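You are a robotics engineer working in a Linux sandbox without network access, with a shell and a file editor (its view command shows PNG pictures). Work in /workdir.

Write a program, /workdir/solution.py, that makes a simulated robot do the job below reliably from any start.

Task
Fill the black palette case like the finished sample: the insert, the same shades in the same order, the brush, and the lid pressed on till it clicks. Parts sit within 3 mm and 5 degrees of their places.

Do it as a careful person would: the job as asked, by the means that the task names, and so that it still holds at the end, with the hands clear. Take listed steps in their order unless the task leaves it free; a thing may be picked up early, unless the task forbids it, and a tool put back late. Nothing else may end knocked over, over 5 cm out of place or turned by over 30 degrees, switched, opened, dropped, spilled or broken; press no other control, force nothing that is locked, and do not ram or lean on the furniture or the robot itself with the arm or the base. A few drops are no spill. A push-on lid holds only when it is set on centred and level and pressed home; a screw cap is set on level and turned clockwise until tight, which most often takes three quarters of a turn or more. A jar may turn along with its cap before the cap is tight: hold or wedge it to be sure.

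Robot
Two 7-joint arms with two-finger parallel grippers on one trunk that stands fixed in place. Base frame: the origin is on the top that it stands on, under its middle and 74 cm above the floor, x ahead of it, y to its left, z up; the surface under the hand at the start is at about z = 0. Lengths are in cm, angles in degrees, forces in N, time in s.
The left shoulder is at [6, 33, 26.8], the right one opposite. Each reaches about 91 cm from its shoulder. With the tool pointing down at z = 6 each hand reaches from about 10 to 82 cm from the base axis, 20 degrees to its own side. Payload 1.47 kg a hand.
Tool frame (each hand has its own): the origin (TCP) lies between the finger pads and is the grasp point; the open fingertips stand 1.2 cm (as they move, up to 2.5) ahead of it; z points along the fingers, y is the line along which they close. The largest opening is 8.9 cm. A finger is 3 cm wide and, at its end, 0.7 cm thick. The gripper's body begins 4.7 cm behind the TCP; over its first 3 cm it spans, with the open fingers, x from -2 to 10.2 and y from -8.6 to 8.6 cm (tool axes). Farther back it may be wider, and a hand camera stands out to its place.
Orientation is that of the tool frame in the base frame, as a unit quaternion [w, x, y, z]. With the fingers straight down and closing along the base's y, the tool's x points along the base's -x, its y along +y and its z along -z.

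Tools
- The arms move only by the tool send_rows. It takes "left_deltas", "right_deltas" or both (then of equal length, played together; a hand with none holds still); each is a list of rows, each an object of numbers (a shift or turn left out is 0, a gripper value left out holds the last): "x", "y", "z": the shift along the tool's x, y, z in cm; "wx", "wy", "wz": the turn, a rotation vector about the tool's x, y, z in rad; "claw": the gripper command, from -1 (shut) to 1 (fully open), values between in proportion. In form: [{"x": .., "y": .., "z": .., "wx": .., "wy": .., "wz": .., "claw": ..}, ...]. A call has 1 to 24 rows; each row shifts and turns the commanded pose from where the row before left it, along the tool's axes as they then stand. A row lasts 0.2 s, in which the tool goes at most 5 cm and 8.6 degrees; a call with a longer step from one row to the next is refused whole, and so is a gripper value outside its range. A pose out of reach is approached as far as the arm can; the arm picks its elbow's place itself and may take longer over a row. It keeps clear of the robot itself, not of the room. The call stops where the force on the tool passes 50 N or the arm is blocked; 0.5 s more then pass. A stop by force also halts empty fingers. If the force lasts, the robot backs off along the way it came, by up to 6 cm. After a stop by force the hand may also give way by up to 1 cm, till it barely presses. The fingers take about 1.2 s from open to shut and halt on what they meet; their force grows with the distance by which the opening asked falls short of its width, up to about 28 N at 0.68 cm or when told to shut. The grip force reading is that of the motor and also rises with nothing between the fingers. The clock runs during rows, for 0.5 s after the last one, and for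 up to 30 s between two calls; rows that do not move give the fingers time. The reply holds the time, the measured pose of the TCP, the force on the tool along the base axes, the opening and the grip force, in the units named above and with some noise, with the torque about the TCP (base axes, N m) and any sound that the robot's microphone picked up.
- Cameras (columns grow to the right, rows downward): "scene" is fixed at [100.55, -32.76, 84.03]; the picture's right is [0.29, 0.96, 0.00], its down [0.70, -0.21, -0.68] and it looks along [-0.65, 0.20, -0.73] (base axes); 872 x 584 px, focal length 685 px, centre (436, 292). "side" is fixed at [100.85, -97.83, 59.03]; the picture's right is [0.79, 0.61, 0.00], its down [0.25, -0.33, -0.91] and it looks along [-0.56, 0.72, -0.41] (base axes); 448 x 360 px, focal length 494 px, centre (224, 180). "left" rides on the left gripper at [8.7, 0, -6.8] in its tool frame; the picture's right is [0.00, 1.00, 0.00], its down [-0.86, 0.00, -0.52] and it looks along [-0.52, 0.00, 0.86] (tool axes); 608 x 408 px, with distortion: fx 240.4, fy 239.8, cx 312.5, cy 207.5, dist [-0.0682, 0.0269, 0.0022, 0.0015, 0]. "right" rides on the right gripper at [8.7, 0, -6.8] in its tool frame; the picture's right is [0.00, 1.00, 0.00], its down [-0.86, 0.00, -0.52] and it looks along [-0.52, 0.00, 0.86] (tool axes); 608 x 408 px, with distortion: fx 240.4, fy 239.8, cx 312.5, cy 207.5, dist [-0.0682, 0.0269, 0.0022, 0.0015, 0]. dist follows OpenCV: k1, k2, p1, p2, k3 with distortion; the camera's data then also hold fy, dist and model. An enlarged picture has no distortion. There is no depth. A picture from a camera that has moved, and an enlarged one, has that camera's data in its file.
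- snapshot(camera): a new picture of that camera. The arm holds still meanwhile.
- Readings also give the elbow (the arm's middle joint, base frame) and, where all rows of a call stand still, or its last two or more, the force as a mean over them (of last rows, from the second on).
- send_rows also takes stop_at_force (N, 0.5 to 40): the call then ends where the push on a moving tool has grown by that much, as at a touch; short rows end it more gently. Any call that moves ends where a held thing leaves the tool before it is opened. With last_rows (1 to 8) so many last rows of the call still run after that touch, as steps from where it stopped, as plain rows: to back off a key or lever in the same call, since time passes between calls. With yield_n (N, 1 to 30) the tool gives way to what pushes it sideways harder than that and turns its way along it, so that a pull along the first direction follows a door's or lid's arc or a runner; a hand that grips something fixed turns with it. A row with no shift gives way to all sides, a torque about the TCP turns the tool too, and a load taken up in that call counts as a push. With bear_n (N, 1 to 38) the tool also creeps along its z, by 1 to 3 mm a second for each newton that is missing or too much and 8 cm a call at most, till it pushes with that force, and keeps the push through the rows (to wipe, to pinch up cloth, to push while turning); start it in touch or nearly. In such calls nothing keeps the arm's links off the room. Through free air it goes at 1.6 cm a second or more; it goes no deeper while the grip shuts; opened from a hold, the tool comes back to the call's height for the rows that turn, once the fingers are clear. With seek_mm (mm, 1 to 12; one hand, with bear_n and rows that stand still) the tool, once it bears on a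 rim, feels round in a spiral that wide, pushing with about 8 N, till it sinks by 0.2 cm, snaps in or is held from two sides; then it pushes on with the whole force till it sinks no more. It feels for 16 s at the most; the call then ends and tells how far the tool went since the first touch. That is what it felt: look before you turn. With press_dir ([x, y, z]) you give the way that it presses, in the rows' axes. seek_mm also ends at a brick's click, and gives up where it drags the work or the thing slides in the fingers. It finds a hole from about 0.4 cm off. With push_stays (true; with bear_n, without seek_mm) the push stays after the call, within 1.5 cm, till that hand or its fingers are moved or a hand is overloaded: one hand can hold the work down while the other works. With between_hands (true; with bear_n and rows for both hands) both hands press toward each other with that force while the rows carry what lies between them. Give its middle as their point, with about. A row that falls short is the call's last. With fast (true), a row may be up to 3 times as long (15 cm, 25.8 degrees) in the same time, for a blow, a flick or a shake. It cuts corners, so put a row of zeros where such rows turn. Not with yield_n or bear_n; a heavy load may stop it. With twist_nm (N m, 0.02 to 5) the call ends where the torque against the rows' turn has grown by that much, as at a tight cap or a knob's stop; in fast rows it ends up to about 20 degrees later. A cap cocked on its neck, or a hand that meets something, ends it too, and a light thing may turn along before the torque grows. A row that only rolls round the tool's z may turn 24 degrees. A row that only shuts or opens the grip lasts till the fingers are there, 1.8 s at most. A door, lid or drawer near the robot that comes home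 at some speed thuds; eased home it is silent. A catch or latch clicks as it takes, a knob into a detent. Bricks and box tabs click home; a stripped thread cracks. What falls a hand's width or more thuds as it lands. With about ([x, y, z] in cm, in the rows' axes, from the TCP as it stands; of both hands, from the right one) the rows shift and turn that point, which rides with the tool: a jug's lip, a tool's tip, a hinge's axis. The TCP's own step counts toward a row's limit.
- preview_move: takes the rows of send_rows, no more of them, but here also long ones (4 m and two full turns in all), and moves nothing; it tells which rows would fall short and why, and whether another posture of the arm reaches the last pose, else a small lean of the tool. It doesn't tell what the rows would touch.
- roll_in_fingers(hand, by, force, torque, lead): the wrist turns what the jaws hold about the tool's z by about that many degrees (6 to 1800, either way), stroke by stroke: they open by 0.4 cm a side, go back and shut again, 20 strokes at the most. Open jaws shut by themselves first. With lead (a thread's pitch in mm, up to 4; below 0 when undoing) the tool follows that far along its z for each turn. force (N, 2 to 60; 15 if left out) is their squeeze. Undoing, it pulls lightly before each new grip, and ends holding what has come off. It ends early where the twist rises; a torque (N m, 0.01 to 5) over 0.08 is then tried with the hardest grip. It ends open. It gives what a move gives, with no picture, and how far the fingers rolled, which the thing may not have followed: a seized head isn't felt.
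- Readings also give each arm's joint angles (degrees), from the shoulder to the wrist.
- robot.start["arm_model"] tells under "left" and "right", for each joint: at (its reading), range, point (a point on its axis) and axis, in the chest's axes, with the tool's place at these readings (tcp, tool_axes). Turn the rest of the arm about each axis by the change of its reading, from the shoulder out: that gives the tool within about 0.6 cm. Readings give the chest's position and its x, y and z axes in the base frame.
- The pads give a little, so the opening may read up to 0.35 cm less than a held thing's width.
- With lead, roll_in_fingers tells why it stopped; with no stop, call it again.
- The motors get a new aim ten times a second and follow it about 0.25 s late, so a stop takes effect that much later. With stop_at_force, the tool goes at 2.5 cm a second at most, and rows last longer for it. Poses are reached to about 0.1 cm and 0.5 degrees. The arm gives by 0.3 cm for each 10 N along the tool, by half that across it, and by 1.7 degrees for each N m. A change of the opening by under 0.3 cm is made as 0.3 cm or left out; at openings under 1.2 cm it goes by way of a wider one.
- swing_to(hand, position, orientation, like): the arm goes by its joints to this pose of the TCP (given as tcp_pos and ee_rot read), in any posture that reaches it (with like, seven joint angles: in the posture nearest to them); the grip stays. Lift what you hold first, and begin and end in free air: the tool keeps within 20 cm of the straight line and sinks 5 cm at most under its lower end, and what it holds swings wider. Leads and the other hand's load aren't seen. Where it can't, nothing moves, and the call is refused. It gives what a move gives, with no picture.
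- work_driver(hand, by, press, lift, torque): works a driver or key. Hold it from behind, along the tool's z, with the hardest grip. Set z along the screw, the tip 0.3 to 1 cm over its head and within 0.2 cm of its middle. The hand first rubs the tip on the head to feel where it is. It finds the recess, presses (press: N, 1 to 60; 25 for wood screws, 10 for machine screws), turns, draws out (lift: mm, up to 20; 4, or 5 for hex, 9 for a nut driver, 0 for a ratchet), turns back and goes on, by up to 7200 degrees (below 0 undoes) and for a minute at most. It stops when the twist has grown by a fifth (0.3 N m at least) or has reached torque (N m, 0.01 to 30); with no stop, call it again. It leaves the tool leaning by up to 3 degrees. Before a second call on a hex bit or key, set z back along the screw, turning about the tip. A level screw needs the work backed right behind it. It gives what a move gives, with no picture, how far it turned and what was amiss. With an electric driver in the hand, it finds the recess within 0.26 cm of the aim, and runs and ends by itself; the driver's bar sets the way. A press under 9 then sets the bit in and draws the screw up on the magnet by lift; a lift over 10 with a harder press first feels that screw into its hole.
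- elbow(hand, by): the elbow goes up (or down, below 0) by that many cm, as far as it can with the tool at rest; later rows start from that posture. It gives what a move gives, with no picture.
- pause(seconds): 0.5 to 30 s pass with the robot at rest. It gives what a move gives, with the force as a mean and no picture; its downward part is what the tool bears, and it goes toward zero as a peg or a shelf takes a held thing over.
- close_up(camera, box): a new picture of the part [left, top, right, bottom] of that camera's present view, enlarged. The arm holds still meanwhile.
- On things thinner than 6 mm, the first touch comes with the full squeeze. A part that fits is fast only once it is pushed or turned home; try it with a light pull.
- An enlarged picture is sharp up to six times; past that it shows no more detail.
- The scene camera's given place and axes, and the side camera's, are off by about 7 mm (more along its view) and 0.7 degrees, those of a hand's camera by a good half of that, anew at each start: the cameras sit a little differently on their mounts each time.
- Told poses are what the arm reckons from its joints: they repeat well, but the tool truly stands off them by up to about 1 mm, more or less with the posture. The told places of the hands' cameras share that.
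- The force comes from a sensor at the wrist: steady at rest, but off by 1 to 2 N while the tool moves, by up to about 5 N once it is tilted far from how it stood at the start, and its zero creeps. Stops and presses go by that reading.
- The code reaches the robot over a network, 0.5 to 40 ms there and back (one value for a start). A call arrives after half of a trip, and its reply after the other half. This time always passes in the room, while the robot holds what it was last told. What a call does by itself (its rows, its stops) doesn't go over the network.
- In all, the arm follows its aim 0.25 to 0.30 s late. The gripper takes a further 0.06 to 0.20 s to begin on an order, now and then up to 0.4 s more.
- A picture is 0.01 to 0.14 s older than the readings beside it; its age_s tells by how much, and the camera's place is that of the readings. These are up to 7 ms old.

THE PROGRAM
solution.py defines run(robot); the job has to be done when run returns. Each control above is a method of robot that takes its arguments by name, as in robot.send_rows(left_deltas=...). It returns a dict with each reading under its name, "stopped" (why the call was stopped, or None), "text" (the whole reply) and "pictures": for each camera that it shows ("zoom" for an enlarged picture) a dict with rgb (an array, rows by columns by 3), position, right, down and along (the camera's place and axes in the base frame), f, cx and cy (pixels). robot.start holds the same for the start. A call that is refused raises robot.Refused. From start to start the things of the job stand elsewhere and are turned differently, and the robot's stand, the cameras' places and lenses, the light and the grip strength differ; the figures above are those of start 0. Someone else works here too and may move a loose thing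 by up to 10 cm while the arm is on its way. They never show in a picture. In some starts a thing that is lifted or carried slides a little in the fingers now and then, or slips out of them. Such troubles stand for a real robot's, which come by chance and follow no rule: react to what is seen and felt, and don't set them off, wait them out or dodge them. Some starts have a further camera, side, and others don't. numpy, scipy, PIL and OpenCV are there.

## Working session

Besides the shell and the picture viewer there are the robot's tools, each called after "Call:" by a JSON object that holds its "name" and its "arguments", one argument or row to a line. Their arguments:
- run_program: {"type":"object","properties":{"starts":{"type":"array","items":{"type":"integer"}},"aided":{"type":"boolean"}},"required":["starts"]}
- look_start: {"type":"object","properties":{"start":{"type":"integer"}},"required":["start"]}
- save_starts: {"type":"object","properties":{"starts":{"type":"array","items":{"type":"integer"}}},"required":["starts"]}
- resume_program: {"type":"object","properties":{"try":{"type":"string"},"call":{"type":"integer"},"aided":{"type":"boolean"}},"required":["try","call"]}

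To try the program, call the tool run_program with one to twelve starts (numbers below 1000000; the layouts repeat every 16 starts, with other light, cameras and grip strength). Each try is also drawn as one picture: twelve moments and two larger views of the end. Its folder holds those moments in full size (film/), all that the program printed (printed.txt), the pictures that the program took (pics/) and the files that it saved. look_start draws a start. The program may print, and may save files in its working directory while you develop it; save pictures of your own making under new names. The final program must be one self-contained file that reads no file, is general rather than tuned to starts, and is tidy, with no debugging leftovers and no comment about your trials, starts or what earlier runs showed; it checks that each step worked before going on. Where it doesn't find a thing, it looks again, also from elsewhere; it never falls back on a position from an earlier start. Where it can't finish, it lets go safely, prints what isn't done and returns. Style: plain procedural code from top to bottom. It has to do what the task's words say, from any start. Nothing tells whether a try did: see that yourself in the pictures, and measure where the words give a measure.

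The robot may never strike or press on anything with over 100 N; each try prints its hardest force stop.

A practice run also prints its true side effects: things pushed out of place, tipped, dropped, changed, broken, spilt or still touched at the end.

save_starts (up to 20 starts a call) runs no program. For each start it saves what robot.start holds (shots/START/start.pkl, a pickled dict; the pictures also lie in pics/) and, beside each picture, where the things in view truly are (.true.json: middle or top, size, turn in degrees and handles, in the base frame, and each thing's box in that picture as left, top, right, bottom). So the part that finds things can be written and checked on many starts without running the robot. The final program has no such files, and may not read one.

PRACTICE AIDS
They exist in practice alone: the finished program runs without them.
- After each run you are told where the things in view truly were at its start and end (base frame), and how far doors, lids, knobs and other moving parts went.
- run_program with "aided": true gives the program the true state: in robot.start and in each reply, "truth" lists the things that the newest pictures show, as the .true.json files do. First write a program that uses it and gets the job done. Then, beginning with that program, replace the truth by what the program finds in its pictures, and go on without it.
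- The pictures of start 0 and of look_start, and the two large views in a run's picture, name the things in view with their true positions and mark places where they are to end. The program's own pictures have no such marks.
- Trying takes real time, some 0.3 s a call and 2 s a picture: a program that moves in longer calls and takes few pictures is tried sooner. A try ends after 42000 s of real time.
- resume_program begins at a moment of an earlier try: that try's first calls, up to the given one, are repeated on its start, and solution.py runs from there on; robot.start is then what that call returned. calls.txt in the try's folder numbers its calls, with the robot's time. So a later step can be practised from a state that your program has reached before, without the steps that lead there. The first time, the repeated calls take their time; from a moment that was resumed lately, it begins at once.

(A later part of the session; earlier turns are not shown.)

View /workdir/tmp/m0.png

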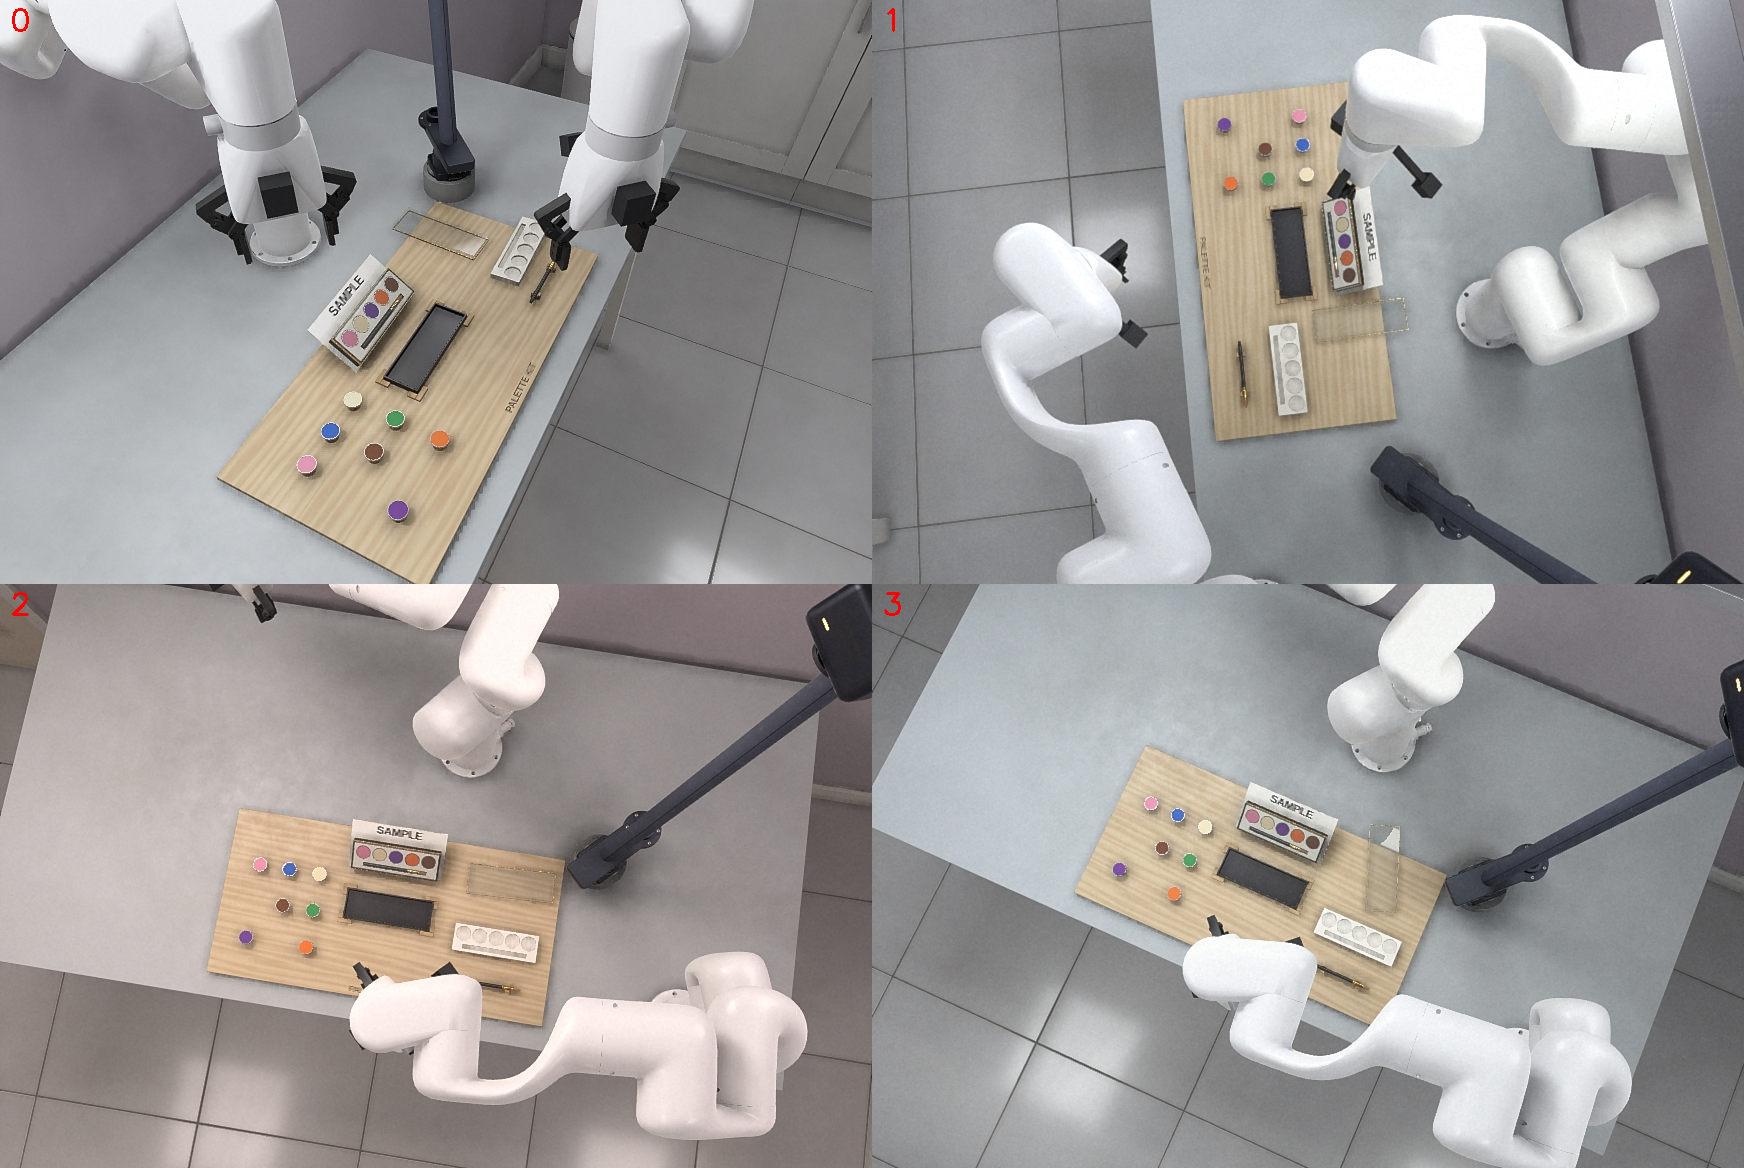

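View /workdir/tmp/m1.png

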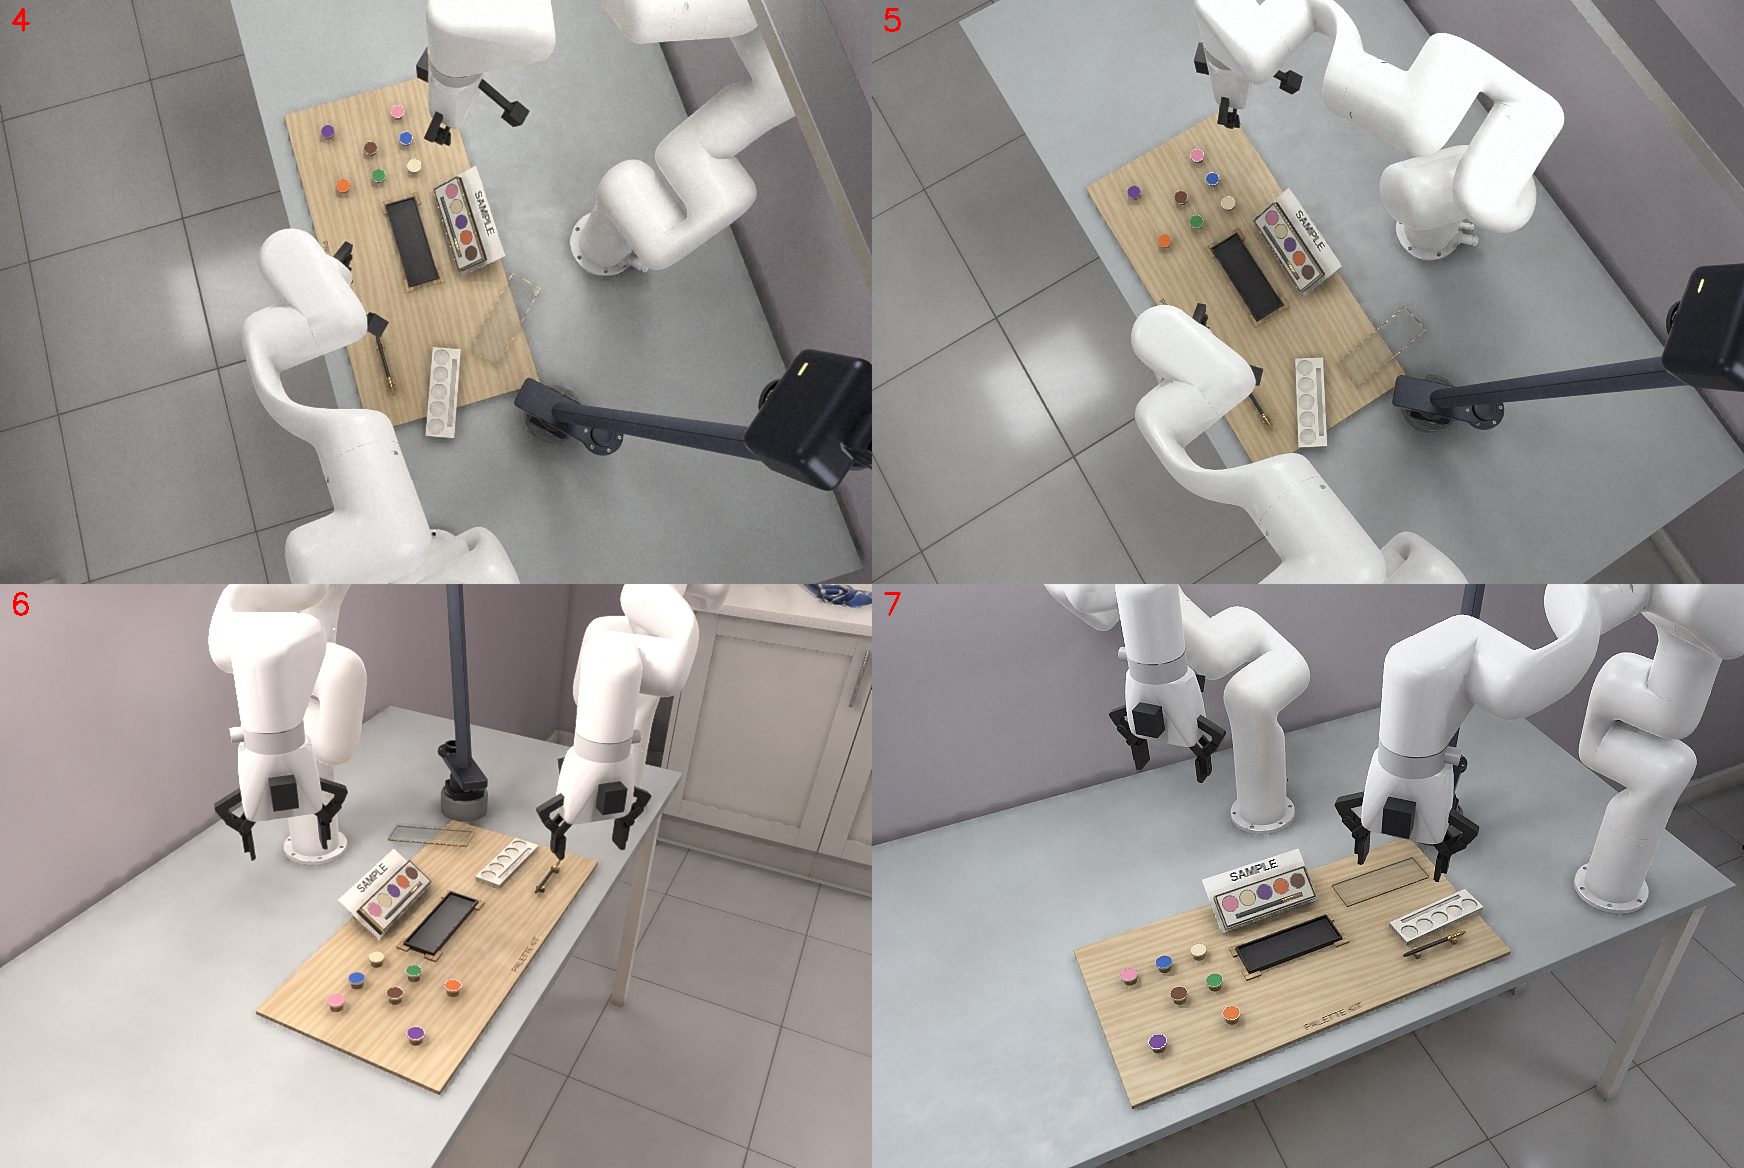

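View /workdir/tmp/m2.png

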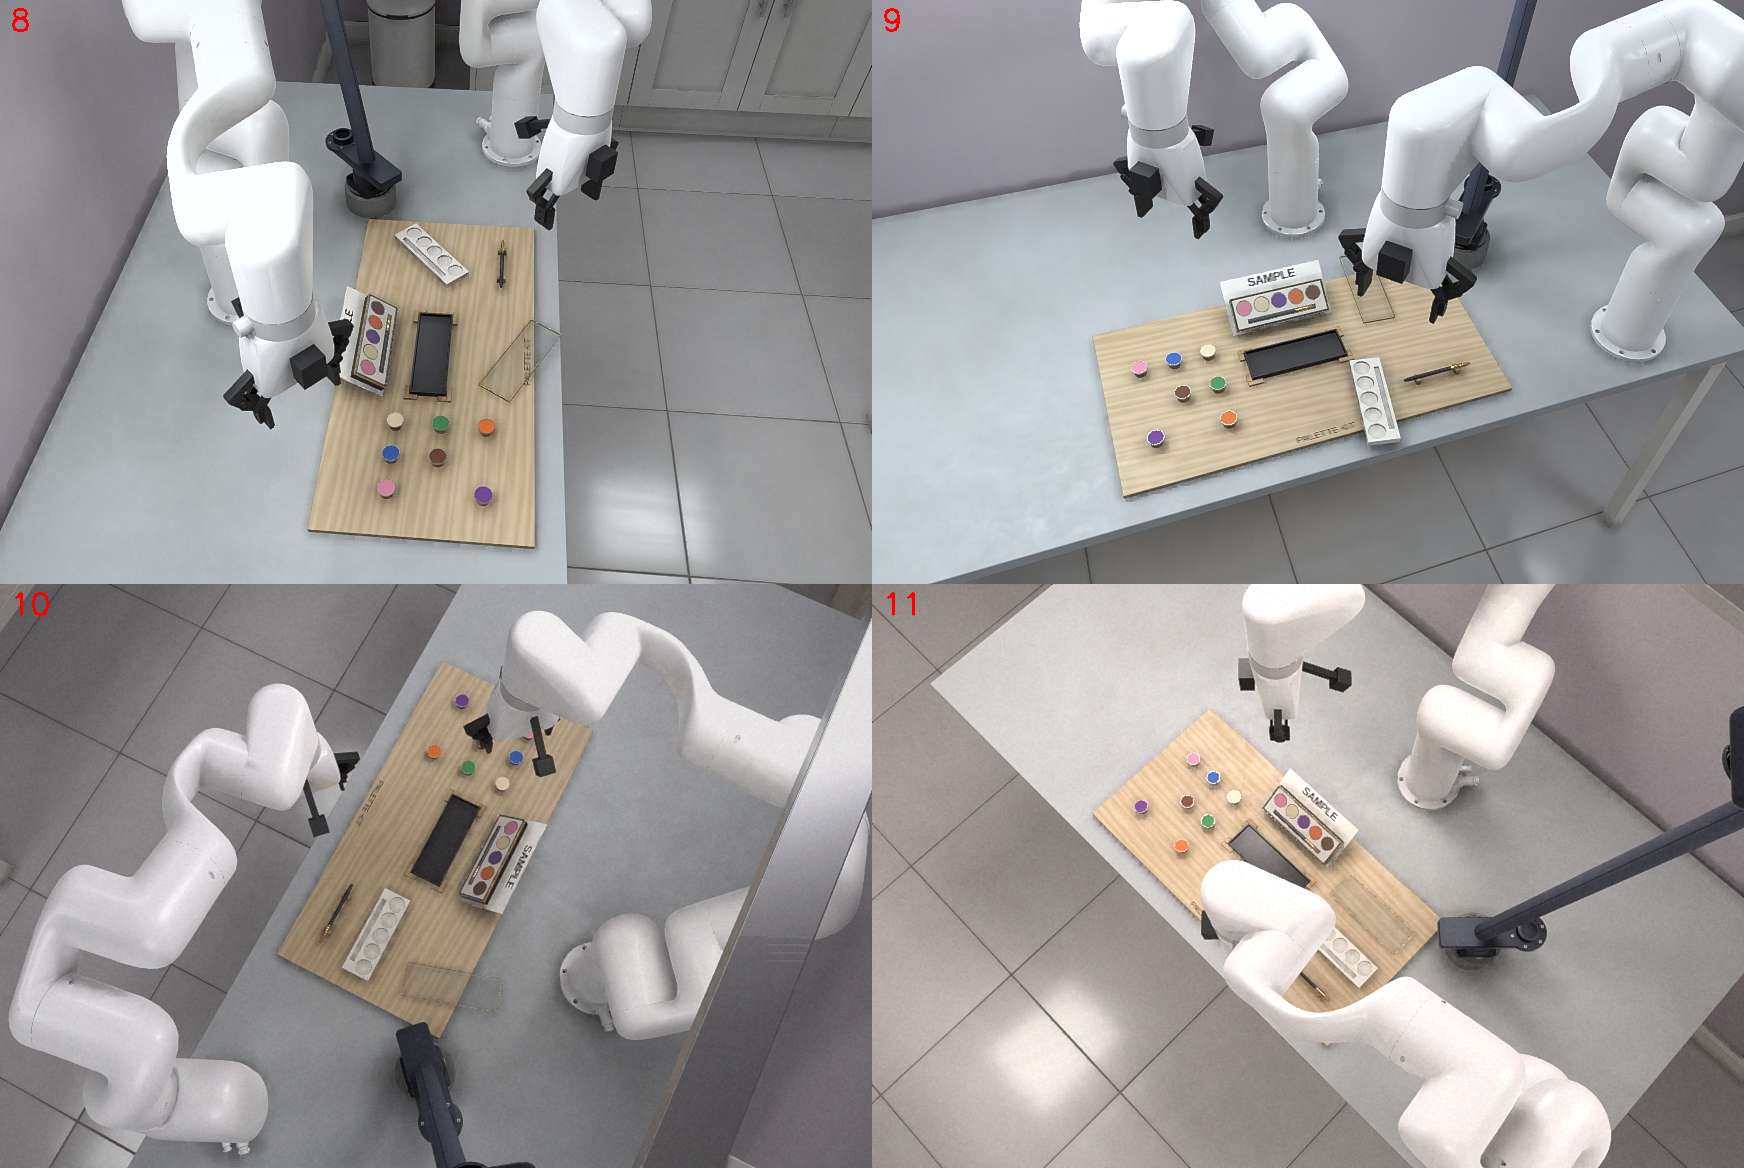

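View /workdir/tmp/m3.png

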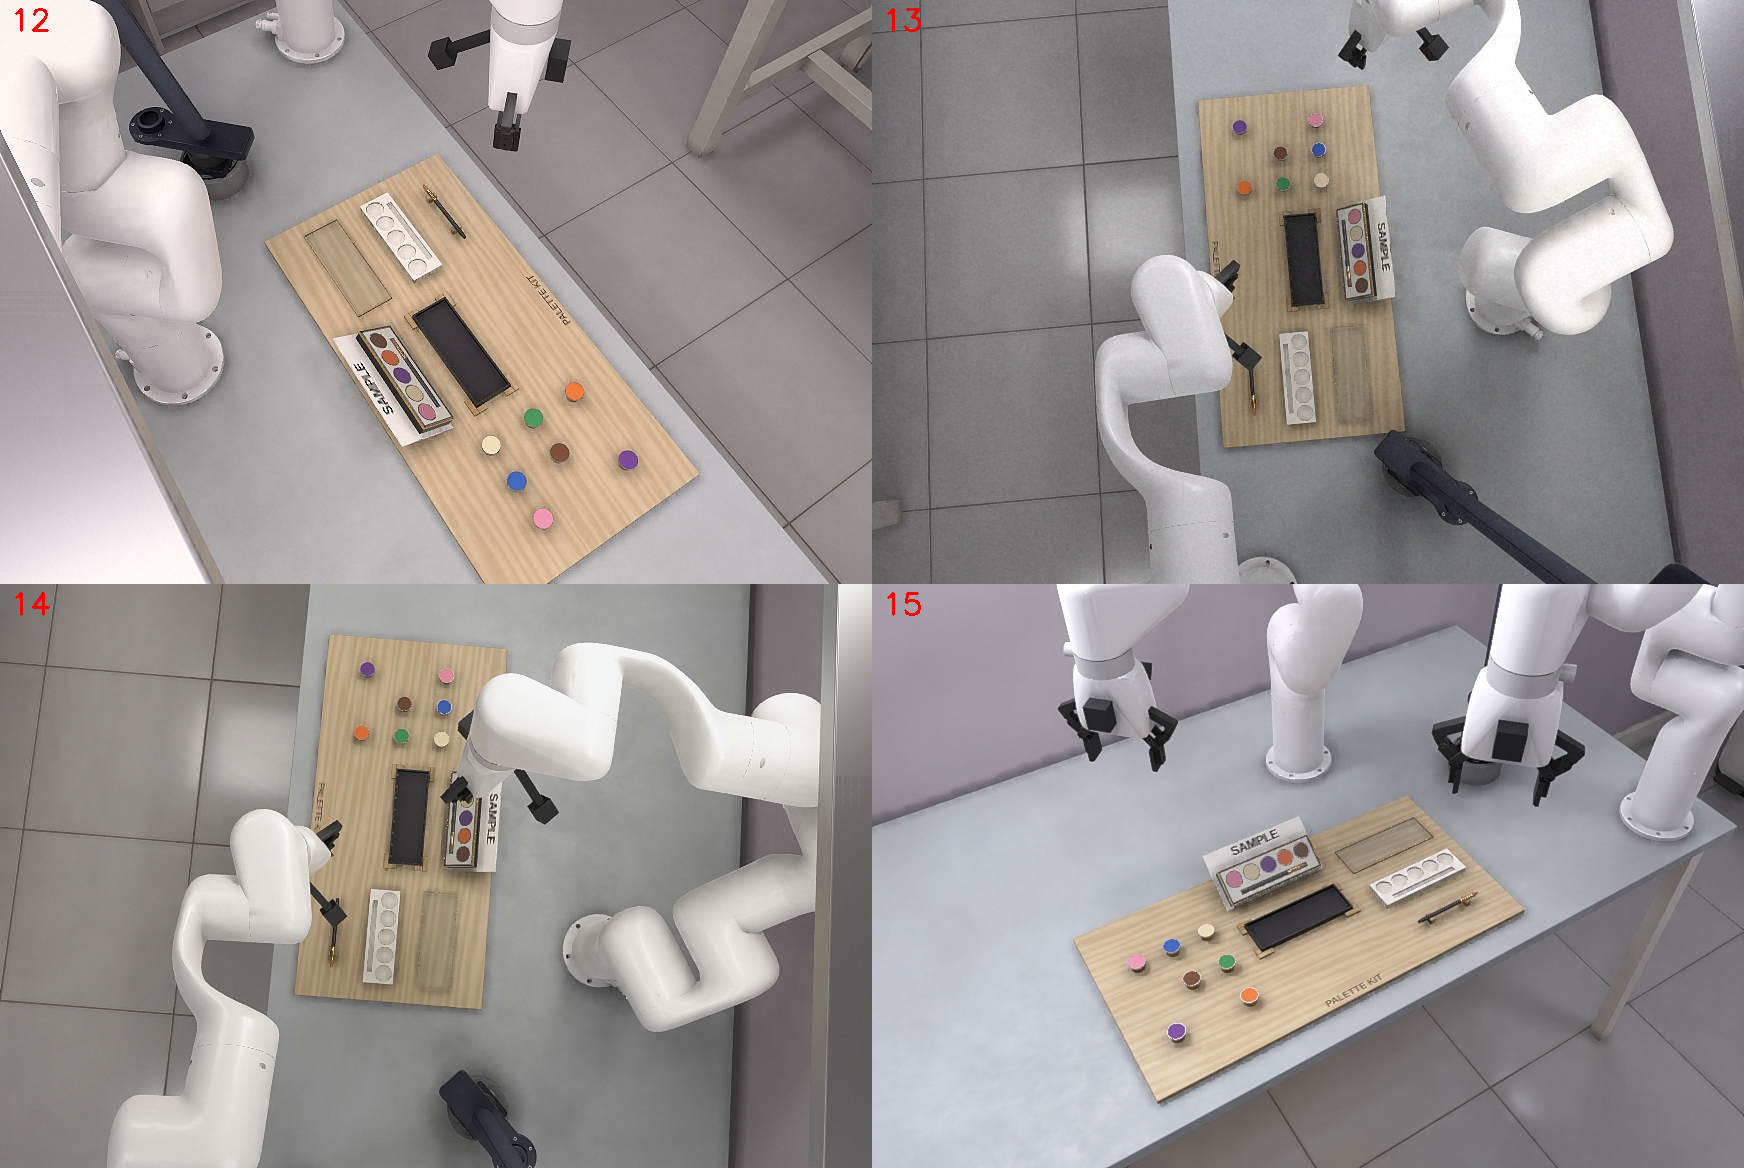

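```bash
cd /workdir; python3 -c "
import json, glob, numpy as np
for s in range(16):
    T={}
    for f in glob.glob(f'shots/{s}/pics/*.true.json'):
        for t in json.load(open(f))['things']: T[t['name']]=t
    b=T['palette kit board']; a=np.radians(b['yaw']); R=np.array([[np.cos(a),np.sin(a)],[-np.sin(a),np.cos(a)]])
    print('START',s,'board',b['centre'],b['size'],b['yaw'],b['foot_top_z'])
    for n,t in sorted(T.items(), key=lambda kv:kv[0][::-1]):
        if n=='palette kit board': continue
        l=R@(np.array(t['centre'][:2])-b['centre'][:2])
        if s<5 or 'shadow' not in n: print('   %-20s'%n,t['centre'],t['size'],'loc %.1f %.1f'%tuple(l),'dyaw',(t['yaw']-b['yaw']+180)%360-180,t['foot_top_z'],t['tilt'])
    print('   ',[(n.split()[0],tuple(np.round(R@(np.array(t['centre'][:2])-b['centre'][:2]),1).tolist())) for n,t in T.items() if 'shadow' in n])
"
```

```text
START 0 board [38.4, -15.3, 1.1] [64.0, 32.0, 2.1] 135.0 [0.0, 2.1]
   palette lid          [13.7, -6.2, 1.4] [16.6, 5.8, 1.0] loc 23.9 11.0 dyaw -92.0 [0.9, 2.0] 0
   finished sample      [30.1, -23.6, 3.9] [18.0, 9.0, 5.9] loc -0.0 11.7 dyaw 0.0 [0.9, 6.8] 0
   palette case         [37.7, -16.0, 1.5] [16.6, 5.8, 1.1] loc -0.0 1.0 dyaw 0.0 [0.9, 2.0] 0
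   eye brush            [30.6, 6.6, 2.1] [11.8, 0.7, 0.6] loc 21.0 -10.0 dyaw 0.0 [1.8, 2.4] 0
   palette insert       [22.3, 5.8, 1.5] [15.9, 5.1, 1.1] loc 26.3 -3.5 dyaw -177.0 [0.9, 2.0] 0
   orange eyeshadow     [54.3, -19.2, 2.3] [2.6, 2.6, 0.4] loc -14.0 -8.5 dyaw 0.0 [2.1, 2.5] 0
   purple eyeshadow     [62.4, -27.3, 2.3] [2.6, 2.6, 0.4] loc -25.5 -8.5 dyaw 0.0 [2.1, 2.5] 0
   blue eyeshadow       [48.5, -33.2, 2.3] [2.6, 2.6, 0.4] loc -19.8 5.5 dyaw 0.0 [2.1, 2.5] 0
   pink eyeshadow       [52.6, -37.2, 2.3] [2.6, 2.6, 0.4] loc -25.5 5.4 dyaw 0.0 [2.1, 2.5] 0
   cream eyeshadow      [44.4, -29.1, 2.3] [2.6, 2.6, 0.4] loc -14.0 5.5 dyaw 0.0 [2.1, 2.5] 0
   green eyeshadow      [49.4, -24.2, 2.3] [2.6, 2.6, 0.4] loc -14.1 -1.5 dyaw 0.0 [2.1, 2.5] 0
   brown eyeshadow      [53.5, -28.3, 2.3] [2.6, 2.6, 0.4] loc -19.9 -1.5 dyaw 0.0 [2.1, 2.5] 0
    [('pink', (-25.5, 5.4)), ('cream', (-14.0, 5.5)), ('purple', (-25.5, -8.5)), ('orange', (-14.0, -8.5)), ('brown', (-19.9, -1.5)), ('blue', (-19.8, 5.5)), ('green', (-14.1, -1.5))]
START 1 board [41.9, -18.9, 1.1] [64.0, 32.0, 2.1] 135.0 [0.0, 2.1]
   palette lid          [23.8, -17.5, 1.4] [16.6, 5.8, 1.0] loc 13.8 11.8 dyaw -89.0 [0.9, 2.0] 0
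   finished sample      [33.7, -27.1, 3.9] [18.0, 9.0, 5.9] loc -0.0 11.6 dyaw 0.0 [0.9, 6.8] 0
   palette case         [41.2, -19.6, 1.5] [16.6, 5.8, 1.1] loc -0.0 1.0 dyaw 0.0 [0.9, 2.0] 0
   eye brush            [34.2, 3.1, 2.1] [11.8, 0.7, 0.6] loc 21.0 -10.1 dyaw 0.0 [1.8, 2.4] 0
   palette insert       [28.5, -2.6, 1.5] [15.9, 5.1, 1.1] loc 21.0 -2.1 dyaw 0.0 [0.9, 2.0] 0
   orange eyeshadow     [57.9, -22.7, 2.3] [2.6, 2.6, 0.4] loc -14.0 -8.6 dyaw 0.0 [2.1, 2.5] 0
   purple eyeshadow     [66.0, -30.9, 2.3] [2.6, 2.6, 0.4] loc -25.5 -8.6 dyaw 0.0 [2.1, 2.5] 0
   blue eyeshadow       [52.1, -36.7, 2.3] [2.6, 2.6, 0.4] loc -19.8 5.4 dyaw 0.0 [2.1, 2.5] 0
   pink eyeshadow       [56.1, -40.8, 2.3] [2.6, 2.6, 0.4] loc -25.5 5.4 dyaw 0.0 [2.1, 2.5] 0
   cream eyeshadow      [48.0, -32.6, 2.3] [2.6, 2.6, 0.4] loc -14.0 5.4 dyaw 0.0 [2.1, 2.5] 0
   green eyeshadow      [52.9, -27.7, 2.3] [2.6, 2.6, 0.4] loc -14.0 -1.6 dyaw 0.0 [2.1, 2.5] 0
   brown eyeshadow      [57.0, -31.8, 2.3] [2.6, 2.6, 0.4] loc -19.8 -1.6 dyaw 0.0 [2.1, 2.5] 0
    [('pink', (-25.5, 5.4)), ('cream', (-14.0, 5.4)), ('purple', (-25.5, -8.6)), ('orange', (-14.0, -8.6)), ('brown', (-19.8, -1.6)), ('green', (-14.0, -1.6)), ('blue', (-19.8, 5.4))]
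START 2 board [38.4, -15.3, 1.1] [64.0, 32.0, 2.1] 135.0 [0.0, 2.1]
   palette lid          [15.7, -6.5, 1.4] [16.6, 5.8, 1.0] loc 22.3 9.8 dyaw -177.0 [0.9, 2.0] 0
   finished sample      [30.1, -23.6, 3.9] [18.0, 9.0, 5.9] loc -0.0 11.7 dyaw 0.0 [0.9, 6.8] 0
   palette case         [37.7, -16.0, 1.5] [16.6, 5.8, 1.1] loc -0.0 1.0 dyaw 0.0 [0.9, 2.0] 0
   eye brush            [30.6, 6.6, 2.1] [11.8, 0.7, 0.6] loc 21.0 -10.0 dyaw 0.0 [1.8, 2.4] 0
   palette insert       [25.0, 0.9, 1.5] [15.9, 5.1, 1.1] loc 20.9 -2.0 dyaw 0.0 [0.9, 2.0] 0
   orange eyeshadow     [54.3, -19.2, 2.3] [2.6, 2.6, 0.4] loc -14.0 -8.5 dyaw 0.0 [2.1, 2.5] 0
   purple eyeshadow     [62.4, -27.3, 2.3] [2.6, 2.6, 0.4] loc -25.5 -8.5 dyaw 0.0 [2.1, 2.5] 0
   pink eyeshadow       [52.6, -37.2, 2.3] [2.6, 2.6, 0.4] loc -25.5 5.4 dyaw 0.0 [2.1, 2.5] 0
   cream eyeshadow      [44.4, -29.1, 2.3] [2.6, 2.6, 0.4] loc -14.0 5.5 dyaw 0.0 [2.1, 2.5] 0
   green eyeshadow      [49.4, -24.2, 2.3] [2.6, 2.6, 0.4] loc -14.1 -1.5 dyaw 0.0 [2.1, 2.5] 0
   brown eyeshadow      [53.5, -28.3, 2.3] [2.6, 2.6, 0.4] loc -19.9 -1.5 dyaw 0.0 [2.1, 2.5] 0
    [('pink', (-25.5, 5.4)), ('cream', (-14.0, 5.5)), ('purple', (-25.5, -8.5)), ('orange', (-14.0, -8.5)), ('brown', (-19.9, -1.5)), ('green', (-14.1, -1.5))]
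START 3 board [38.4, -15.3, 1.1] [64.0, 32.0, 2.1] 135.0 [0.0, 2.1]
   palette lid          [15.6, -9.6, 1.4] [16.6, 5.8, 1.0] loc 20.2 12.1 dyaw -70.0 [0.9, 2.0] 0
   finished sample      [30.1, -23.6, 3.9] [18.0, 9.0, 5.9] loc -0.0 11.7 dyaw 0.0 [0.9, 6.8] 0
   palette case         [37.7, -16.0, 1.5] [16.6, 5.8, 1.1] loc -0.0 1.0 dyaw 0.0 [0.9, 2.0] 0
   eye brush            [30.6, 6.6, 2.1] [11.8, 0.7, 0.6] loc 21.0 -10.0 dyaw 0.0 [1.8, 2.4] 0
   palette insert       [25.0, 0.9, 1.5] [15.9, 5.1, 1.1] loc 20.9 -2.0 dyaw 0.0 [0.9, 2.0] 0
   orange eyeshadow     [54.3, -19.2, 2.3] [2.6, 2.6, 0.4] loc -14.0 -8.5 dyaw 0.0 [2.1, 2.5] 0
   purple eyeshadow     [62.4, -27.3, 2.3] [2.6, 2.6, 0.4] loc -25.5 -8.5 dyaw 0.0 [2.1, 2.5] 0
   pink eyeshadow       [52.6, -37.2, 2.3] [2.6, 2.6, 0.4] loc -25.5 5.4 dyaw 0.0 [2.1, 2.5] 0
   cream eyeshadow      [44.4, -29.1, 2.3] [2.6, 2.6, 0.4] loc -14.0 5.5 dyaw 0.0 [2.1, 2.5] 0
   green eyeshadow      [49.4, -24.2, 2.3] [2.6, 2.6, 0.4] loc -14.1 -1.5 dyaw 0.0 [2.1, 2.5] 0
   brown eyeshadow      [53.5, -28.3, 2.3] [2.6, 2.6, 0.4] loc -19.9 -1.5 dyaw 0.0 [2.1, 2.5] 0
    [('pink', (-25.5, 5.4)), ('cream', (-14.0, 5.5)), ('purple', (-25.5, -8.5)), ('orange', (-14.0, -8.5)), ('brown', (-19.9, -1.5)), ('green', (-14.1, -1.5))]
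START 4 board [38.4, -15.3, 1.1] [64.0, 32.0, 2.1] 135.0 [0.0, 2.1]
   palette lid          [15.5, -11.2, 1.4] [16.6, 5.8, 1.0] loc 19.1 13.3 dyaw -46.0 [0.9, 2.0] 0
   finished sample      [30.1, -23.6, 3.9] [18.0, 9.0, 5.9] loc -0.0 11.7 dyaw 0.0 [0.9, 6.8] 0
   palette case         [37.7, -16.0, 1.5] [16.6, 5.8, 1.1] loc -0.0 1.0 dyaw 0.0 [0.9, 2.0] 0
   eye brush            [30.6, 6.6, 2.1] [11.8, 0.7, 0.6] loc 21.0 -10.0 dyaw 0.0 [1.8, 2.4] 0
   palette insert       [19.0, 5.9, 1.5] [15.9, 5.1, 1.1] loc 28.7 -1.3 dyaw 159.0 [0.9, 2.0] 0
   orange eyeshadow     [54.3, -19.2, 2.3] [2.6, 2.6, 0.4] loc -14.0 -8.5 dyaw 0.0 [2.1, 2.5] 0
   purple eyeshadow     [62.4, -27.3, 2.3] [2.6, 2.6, 0.4] loc -25.5 -8.5 dyaw 0.0 [2.1, 2.5] 0
   blue eyeshadow       [48.5, -33.2, 2.3] [2.6, 2.6, 0.4] loc -19.8 5.5 dyaw 0.0 [2.1, 2.5] 0
   pink eyeshadow       [52.6, -37.2, 2.3] [2.6, 2.6, 0.4] loc -25.5 5.4 dyaw 0.0 [2.1, 2.5] 0
   cream eyeshadow      [44.4, -29.1, 2.3] [2.6, 2.6, 0.4] loc -14.0 5.5 dyaw 0.0 [2.1, 2.5] 0
   green eyeshadow      [49.4, -24.2, 2.3] [2.6, 2.6, 0.4] loc -14.1 -1.5 dyaw 0.0 [2.1, 2.5] 0
   brown eyeshadow      [53.5, -28.3, 2.3] [2.6, 2.6, 0.4] loc -19.9 -1.5 dyaw 0.0 [2.1, 2.5] 0
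    [('pink', (-25.5, 5.4)), ('cream', (-14.0, 5.5)), ('purple', (-25.5, -8.5)), ('orange', (-14.0, -8.5)), ('brown', (-19.9, -1.5)), ('blue', (-19.8, 5.5)), ('green', (-14.1, -1.5))]
START 5 board [38.4, -15.3, 1.1] [64.0, 32.0, 2.1] 135.0 [0.0, 2.1]
   palette lid          [10.4, -8.6, 1.4] [16.6, 5.8, 1.0] loc 24.5 15.1 dyaw 98.0 [0.9, 2.0] 0
   finished sample      [30.1, -23.6, 3.9] [18.0, 9.0, 5.9] loc -0.0 11.7 dyaw 0.0 [0.9, 6.8] 0
   palette case         [37.7, -16.0, 1.5] [16.6, 5.8, 1.1] loc -0.0 1.0 dyaw 0.0 [0.9, 2.0] 0
   eye brush            [30.6, 6.6, 2.1] [11.8, 0.7, 0.6] loc 21.0 -10.0 dyaw 0.0 [1.8, 2.4] 0
   palette insert       [20.9, 4.3, 1.5] [15.9, 5.1, 1.1] loc 26.2 -1.5 dyaw 150.0 [0.9, 2.0] 0
    [('pink', (-25.5, 5.4)), ('cream', (-14.0, 5.5)), ('purple', (-25.5, -8.5)), ('orange', (-14.0, -8.5)), ('brown', (-19.9, -1.5)), ('blue', (-19.8, 5.5)), ('green', (-14.1, -1.5))]
START 6 board [38.4, -15.3, 1.1] [64.0, 32.0, 2.1] 135.0 [0.0, 2.1]
   palette lid          [9.6, -10.1, 1.4] [16.6, 5.8, 1.0] loc 24.0 16.7 dyaw -78.0 [0.0, 2.7] 6
   finished sample      [30.1, -23.6, 3.9] [18.0, 9.0, 5.9] loc -0.0 11.7 dyaw 0.0 [0.9, 6.8] 0
   palette case         [37.7, -16.0, 1.5] [16.6, 5.8, 1.1] loc -0.0 1.0 dyaw 0.0 [0.9, 2.0] 0
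   eye brush            [30.6, 6.6, 2.1] [11.8, 0.7, 0.6] loc 21.0 -10.0 dyaw 0.0 [1.8, 2.4] 0
   palette insert       [23.5, 1.3, 1.5] [15.9, 5.1, 1.1] loc 22.3 -1.2 dyaw -4.0 [0.9, 2.0] 0
    [('pink', (-25.5, 5.4)), ('cream', (-14.0, 5.5)), ('purple', (-25.5, -8.5)), ('orange', (-14.0, -8.5)), ('brown', (-19.9, -1.5)), ('blue', (-19.8, 5.5)), ('green', (-14.1, -1.5))]
START 7 board [38.4, -15.3, 1.1] [64.0, 32.0, 2.1] 135.0 [0.0, 2.1]
   palette lid          [18.2, -5.8, 1.4] [16.6, 5.8, 1.0] loc 21.0 7.6 dyaw 0.0 [0.9, 2.0] 0
   finished sample      [30.1, -23.6, 3.9] [18.0, 9.0, 5.9] loc -0.0 11.7 dyaw 0.0 [0.9, 6.8] 0
   palette case         [37.7, -16.0, 1.5] [16.6, 5.8, 1.1] loc -0.0 1.0 dyaw 0.0 [0.9, 2.0] 0
   eye brush            [30.6, 6.6, 2.1] [11.8, 0.7, 0.6] loc 21.0 -10.0 dyaw 0.0 [1.8, 2.4] 0
   palette insert       [24.0, 5.5, 1.5] [15.9, 5.1, 1.1] loc 24.9 -4.5 dyaw -176.0 [0.9, 2.0] 0
    [('pink', (-25.5, 5.4)), ('cream', (-14.0, 5.5)), ('purple', (-25.5, -8.5)), ('orange', (-14.0, -8.5)), ('brown', (-19.9, -1.5)), ('blue', (-19.8, 5.5)), ('green', (-14.1, -1.5))]
START 8 board [38.4, -15.3, 1.1] [64.0, 32.0, 2.1] 135.0 [0.0, 2.1]
   palette lid          [47.9, -5.5, 1.4] [16.6, 5.8, 1.0] loc 0.2 -13.6 dyaw -30.0 [0.9, 2.0] 0
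   finished sample      [30.1, -23.6, 3.9] [18.0, 9.0, 5.9] loc -0.0 11.7 dyaw 0.0 [0.9, 6.8] 0
   palette case         [37.7, -16.1, 1.5] [16.6, 5.8, 1.1] loc -0.1 1.1 dyaw 0.0 [0.9, 2.0] 0
   eye brush            [30.6, 6.6, 2.1] [11.8, 0.7, 0.6] loc 21.0 -10.0 dyaw 0.0 [1.8, 2.4] 0
   palette insert       [20.2, -1.5, 1.5] [15.9, 5.1, 1.1] loc 22.6 3.1 dyaw -138.0 [0.9, 2.0] 0
    [('pink', (-25.5, 5.6)), ('cream', (-14.0, 5.5)), ('purple', (-25.5, -8.4)), ('orange', (-14.0, -8.5)), ('brown', (-19.9, -1.5)), ('blue', (-19.8, 5.5)), ('green', (-14.1, -1.5))]
START 9 board [38.4, -15.3, 1.1] [64.0, 32.0, 2.1] 135.0 [0.0, 2.1]
   palette lid          [17.6, -11.9, 1.4] [16.6, 5.8, 1.0] loc 17.1 12.3 dyaw -95.0 [0.9, 2.0] 0
   finished sample      [30.1, -23.6, 3.9] [18.0, 9.0, 5.9] loc -0.0 11.7 dyaw 0.0 [0.9, 6.8] 0
   palette case         [37.7, -16.0, 1.5] [16.6, 5.8, 1.1] loc -0.0 1.0 dyaw 0.0 [0.9, 2.0] 0
   eye brush            [30.6, 6.6, 2.1] [11.8, 0.7, 0.6] loc 21.0 -10.0 dyaw 0.0 [1.8, 2.4] 0
   palette insert       [40.1, -0.6, 1.5] [15.9, 5.1, 1.1] loc 9.2 -11.6 dyaw 80.0 [0.9, 2.0] 0
    [('pink', (-25.5, 5.4)), ('cream', (-14.0, 5.5)), ('purple', (-25.5, -8.5)), ('orange', (-14.0, -8.5)), ('brown', (-19.9, -1.5)), ('blue', (-19.8, 5.5)), ('green', (-14.1, -1.5))]
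START 10 board [38.4, -15.3, 1.1] [64.0, 32.0, 2.1] 135.0 [0.0, 2.1]
   palette lid          [12.2, -8.8, 1.4] [16.6, 5.8, 1.0] loc 23.1 13.9 dyaw 107.0 [0.9, 2.0] 0
   finished sample      [30.1, -23.6, 3.9] [18.0, 9.0, 5.9] loc -0.0 11.7 dyaw 0.0 [0.9, 6.8] 0
   palette case         [37.7, -16.0, 1.5] [16.6, 5.8, 1.1] loc -0.0 1.0 dyaw 0.0 [0.9, 2.0] 0
   eye brush            [30.6, 6.6, 2.1] [11.8, 0.7, 0.6] loc 21.0 -10.0 dyaw 0.0 [1.8, 2.4] 0
   palette insert       [25.0, 0.9, 1.5] [15.9, 5.1, 1.1] loc 20.9 -2.0 dyaw 0.0 [0.9, 2.0] 0
    [('pink', (-25.5, 5.4)), ('cream', (-14.0, 5.5)), ('purple', (-25.5, -8.5)), ('orange', (-14.0, -8.5)), ('brown', (-19.9, -1.5)), ('blue', (-19.8, 5.5)), ('green', (-14.1, -1.5))]
START 11 board [38.4, -15.3, 1.1] [64.0, 32.0, 2.1] 135.0 [0.0, 2.1]
   palette lid          [18.2, -5.8, 1.4] [16.6, 5.8, 1.0] loc 21.0 7.6 dyaw 0.0 [0.9, 2.0] 0
   finished sample      [30.1, -23.6, 3.9] [18.0, 9.0, 5.9] loc -0.0 11.7 dyaw 0.0 [0.9, 6.8] 0
   palette case         [37.7, -16.0, 1.5] [16.6, 5.8, 1.1] loc -0.0 1.0 dyaw 0.0 [0.9, 2.0] 0
   eye brush            [30.6, 6.6, 2.1] [11.8, 0.7, 0.6] loc 21.0 -10.0 dyaw 0.0 [1.8, 2.4] 0
   palette insert       [25.0, 0.9, 1.5] [15.9, 5.1, 1.1] loc 20.9 -2.0 dyaw 0.0 [0.9, 2.0] 0
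    [('pink', (-25.5, 5.4)), ('cream', (-14.0, 5.5)), ('purple', (-25.5, -8.5)), ('orange', (-14.0, -8.5)), ('brown', (-19.9, -1.5)), ('blue', (-19.8, 5.5)), ('green', (-14.1, -1.5))]
START 12 board [45.5, -22.4, 1.1] [64.0, 32.0, 2.1] 135.0 [0.0, 2.1]
   palette lid          [25.3, -12.9, 1.4] [16.6, 5.8, 1.0] loc 21.0 7.6 dyaw 0.0 [0.9, 2.0] 0
   finished sample      [37.2, -30.7, 3.9] [18.0, 9.0, 5.9] loc -0.0 11.7 dyaw 0.0 [0.9, 6.8] 0
   palette case         [44.8, -23.1, 1.5] [16.6, 5.8, 1.1] loc -0.0 1.0 dyaw 0.0 [0.9, 2.0] 0
   eye brush            [37.7, -0.5, 2.1] [11.8, 0.7, 0.6] loc 21.0 -10.0 dyaw 0.0 [1.8, 2.4] 0
   palette insert       [32.0, -6.1, 1.5] [15.9, 5.1, 1.1] loc 21.1 -2.0 dyaw 0.0 [0.9, 2.0] 0
    [('pink', (-25.5, 5.5)), ('cream', (-14.0, 5.5)), ('purple', (-25.5, -8.5)), ('orange', (-14.0, -8.5)), ('brown', (-19.7, -1.5)), ('green', (-13.9, -1.5))]
START 13 board [38.4, -15.3, 1.1] [64.0, 32.0, 2.1] 135.0 [0.0, 2.1]
   palette lid          [18.2, -5.8, 1.4] [16.6, 5.8, 1.0] loc 21.0 7.6 dyaw 0.0 [0.9, 2.0] 0
   finished sample      [30.1, -23.6, 3.9] [18.0, 9.0, 5.9] loc -0.0 11.7 dyaw 0.0 [0.9, 6.8] 0
   palette case         [37.7, -16.0, 1.5] [16.6, 5.8, 1.1] loc -0.0 1.0 dyaw 0.0 [0.9, 2.0] 0
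   eye brush            [30.6, 6.6, 2.1] [11.8, 0.7, 0.6] loc 21.0 -10.0 dyaw 0.0 [1.8, 2.4] 0
   palette insert       [25.0, 0.9, 1.5] [15.9, 5.1, 1.1] loc 20.9 -2.0 dyaw 0.0 [0.9, 2.0] 0
    [('pink', (-25.5, 5.4)), ('cream', (-14.0, 5.5)), ('purple', (-25.5, -8.5)), ('orange', (-14.0, -8.5)), ('brown', (-19.9, -1.5)), ('blue', (-19.8, 5.5)), ('green', (-14.1, -1.5))]
START 14 board [45.5, -22.4, 1.1] [64.0, 32.0, 2.1] 135.0 [0.0, 2.1]
   palette lid          [25.3, -12.9, 1.4] [16.6, 5.8, 1.0] loc 21.0 7.6 dyaw 0.0 [0.9, 2.0] 0
   finished sample      [37.2, -30.7, 3.9] [18.0, 9.0, 5.9] loc -0.0 11.7 dyaw 0.0 [0.9, 6.8] 0
   palette case         [44.8, -23.1, 1.5] [16.6, 5.8, 1.1] loc -0.0 1.0 dyaw 0.0 [0.9, 2.0] 0
   eye brush            [37.7, -0.5, 2.1] [11.8, 0.7, 0.6] loc 21.0 -10.0 dyaw 0.0 [1.8, 2.4] 0
   palette insert       [32.0, -6.1, 1.5] [15.9, 5.1, 1.1] loc 21.1 -2.0 dyaw 0.0 [0.9, 2.0] 0
    [('pink', (-25.5, 5.5)), ('cream', (-14.0, 5.5)), ('purple', (-25.5, -8.5)), ('orange', (-14.0, -8.5)), ('brown', (-19.7, -1.5)), ('green', (-13.9, -1.5)), ('blue', (-19.8, 5.5))]
START 15 board [45.5, -22.4, 1.1] [64.0, 32.0, 2.1] 135.0 [0.0, 2.1]
   palette lid          [25.3, -12.9, 1.4] [16.6, 5.8, 1.0] loc 21.0 7.6 dyaw 0.0 [0.9, 2.0] 0
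   finished sample      [37.2, -30.7, 3.9] [18.0, 9.0, 5.9] loc -0.0 11.7 dyaw 0.0 [0.9, 6.8] 0
   palette case         [44.8, -23.1, 1.5] [16.6, 5.8, 1.1] loc -0.0 1.0 dyaw 0.0 [0.9, 2.0] 0
   eye brush            [37.7, -0.5, 2.1] [11.8, 0.7, 0.6] loc 21.0 -10.0 dyaw 0.0 [1.8, 2.4] 0
   palette insert       [32.0, -6.1, 1.5] [15.9, 5.1, 1.1] loc 21.1 -2.0 dyaw 0.0 [0.9, 2.0] 0
    [('pink', (-25.5, 5.5)), ('cream', (-14.0, 5.5)), ('purple', (-25.5, -8.5)), ('orange', (-14.0, -8.5)), ('brown', (-19.7, -1.5)), ('blue', (-19.8, 5.5)), ('green', (-13.9, -1.5))]
```

```bash
mkdir -p /workdir/dev; cd /workdir; cat > dev/base.py <<'EOF'
import numpy as np, cv2, pickle, time
from scipy.spatial.transform import Rotation as Rot

CAM_T = np.array([8.7, 0, -6.8])
S = {}

def pose(r, hand):
    w, x, y, z = r[hand + '_ee_rot']
    return np.array(r[hand + '_tcp_pos'], float), Rot.from_quat([x, y, z, w]).as_matrix()

def down(yaw, tilt=0.0):
    """tool x (camera side) points to yaw; tilt>0 makes the camera look more straight down"""
    a = np.radians(yaw)
    x = np.array([np.cos(a), np.sin(a), 0]); z = np.array([0, 0, -1.0])
    return np.column_stack([x, np.cross(z, x), z]) @ Rot.from_euler('y', tilt, degrees=True).as_matrix()

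def rows_to(p0, R0, p1, R1, step=4.0, turn=8.0):
    rv = Rot.from_matrix(R0.T @ R1).as_rotvec()
    n = max(1, int(np.ceil(np.linalg.norm(p1 - p0) / step)), int(np.ceil(np.degrees(np.linalg.norm(rv)) / turn)))
    rows = []
    R = R0
    for i in range(n):
        d = R.T @ (p1 - p0) / n
        w = rv / n
        rows.append(dict(x=float(d[0]), y=float(d[1]), z=float(d[2]), wx=float(w[0]), wy=float(w[1]), wz=float(w[2])))
        R = R @ Rot.from_rotvec(w).as_matrix()
    return rows

def move(robot, hand, p1, R1, step=4.0, claw=None, **kw):
    p0, R0 = pose(S['r'], hand)
    rows = rows_to(p0, R0, np.array(p1, float), R1, step)
    if claw is not None: rows[0]['claw'] = claw
    for i in range(0, len(rows), 24):
        S['r'] = robot.send_rows(**{hand + '_deltas': rows[i:i + 24]}, **kw)
        if S['r']['stopped']: print('stopped', S['r']['stopped']); break
    p, R = pose(S['r'], hand)
    print('move', np.round(p1, 2), 'err', np.round(p - p1, 2), 'rot', np.round(np.degrees(Rot.from_matrix(R1.T @ R).as_rotvec()), 2), S['r'][hand + '_joint angles'], 'F', S['r'][hand + '_wrist_force'], 'w', S['r'][hand + '_gripper_width'], 't', S['r']['time_s'], list(S['r'].get('pictures', {})))
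    return S['r']

def look(robot, hand, target, yaw, tilt, dist):
    R = down(yaw, tilt)
    along = R @ np.array([-0.5165, 0, 0.8563])
    cam = np.array(target) - dist * along
    return move(robot, hand, cam - R @ CAM_T, R)

def truth():
    return {t['name']: t for t in S['r0']['truth']} if isinstance(S['r0']['truth'], list) else S['r0']['truth']
EOF
cat > dev/ex1.py <<'EOF'
def run(robot):
    S['r'] = S['r0'] = robot.start
    print(robot.start['truth'])
    P = {}
    def shot(name, box=None):
        r = robot.snapshot(camera='right') if box is None else robot.close_up(camera='right', box=box)
        print(name, r['text'][-300:], {k: v for k, v in list(r['pictures'].values())[0].items() if k != 'rgb'}, list(r['pictures'].values())[0]['rgb'].shape)
        P[name] = list(r['pictures'].values())[0]
    r = move(robot, 'left', [40, 35, 30], down(180))
    print(r['text'])
    look(robot, 'right', [37.7, -16, 2], 180, 31, 45)
    shot('over')
    look(robot, 'right', [37.7, -16, 2], 225, 31, 20)
    shot('case')
    shot('case_z', [162, 107, 462, 307])
    shot('case_z2', [180, 150, 300, 265])
    look(robot, 'right', [37.7, -16, 2], 135, 0, 18)
    shot('case2')
    shot('case2_z', [212, 20, 412, 300])
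    look(robot, 'right', [30.1, -23.6, 4], 135, 0, 20)
    shot('sample')
    shot('sample_z', [212, 20, 412, 300])
    look(robot, 'right', [22.3, 5.8, 2], 180, 15, 20)
    shot('insert')
    shot('insert_z', [162, 107, 462, 307])
    look(robot, 'right', [30.6, 6.6, 2], 225, 0, 18)
    shot('brush_z', [212, 140, 412, 275])
    look(robot, 'right', [49.4, -24.2, 2.3], 180, 0, 16)
    shot('pan')
    shot('pan_z', [262, 170, 362, 245])
    pickle.dump(P, open('P.pkl', 'wb'))
EOF
cat dev/base.py dev/ex1.py > solution.py
```

```text
(no output)
```

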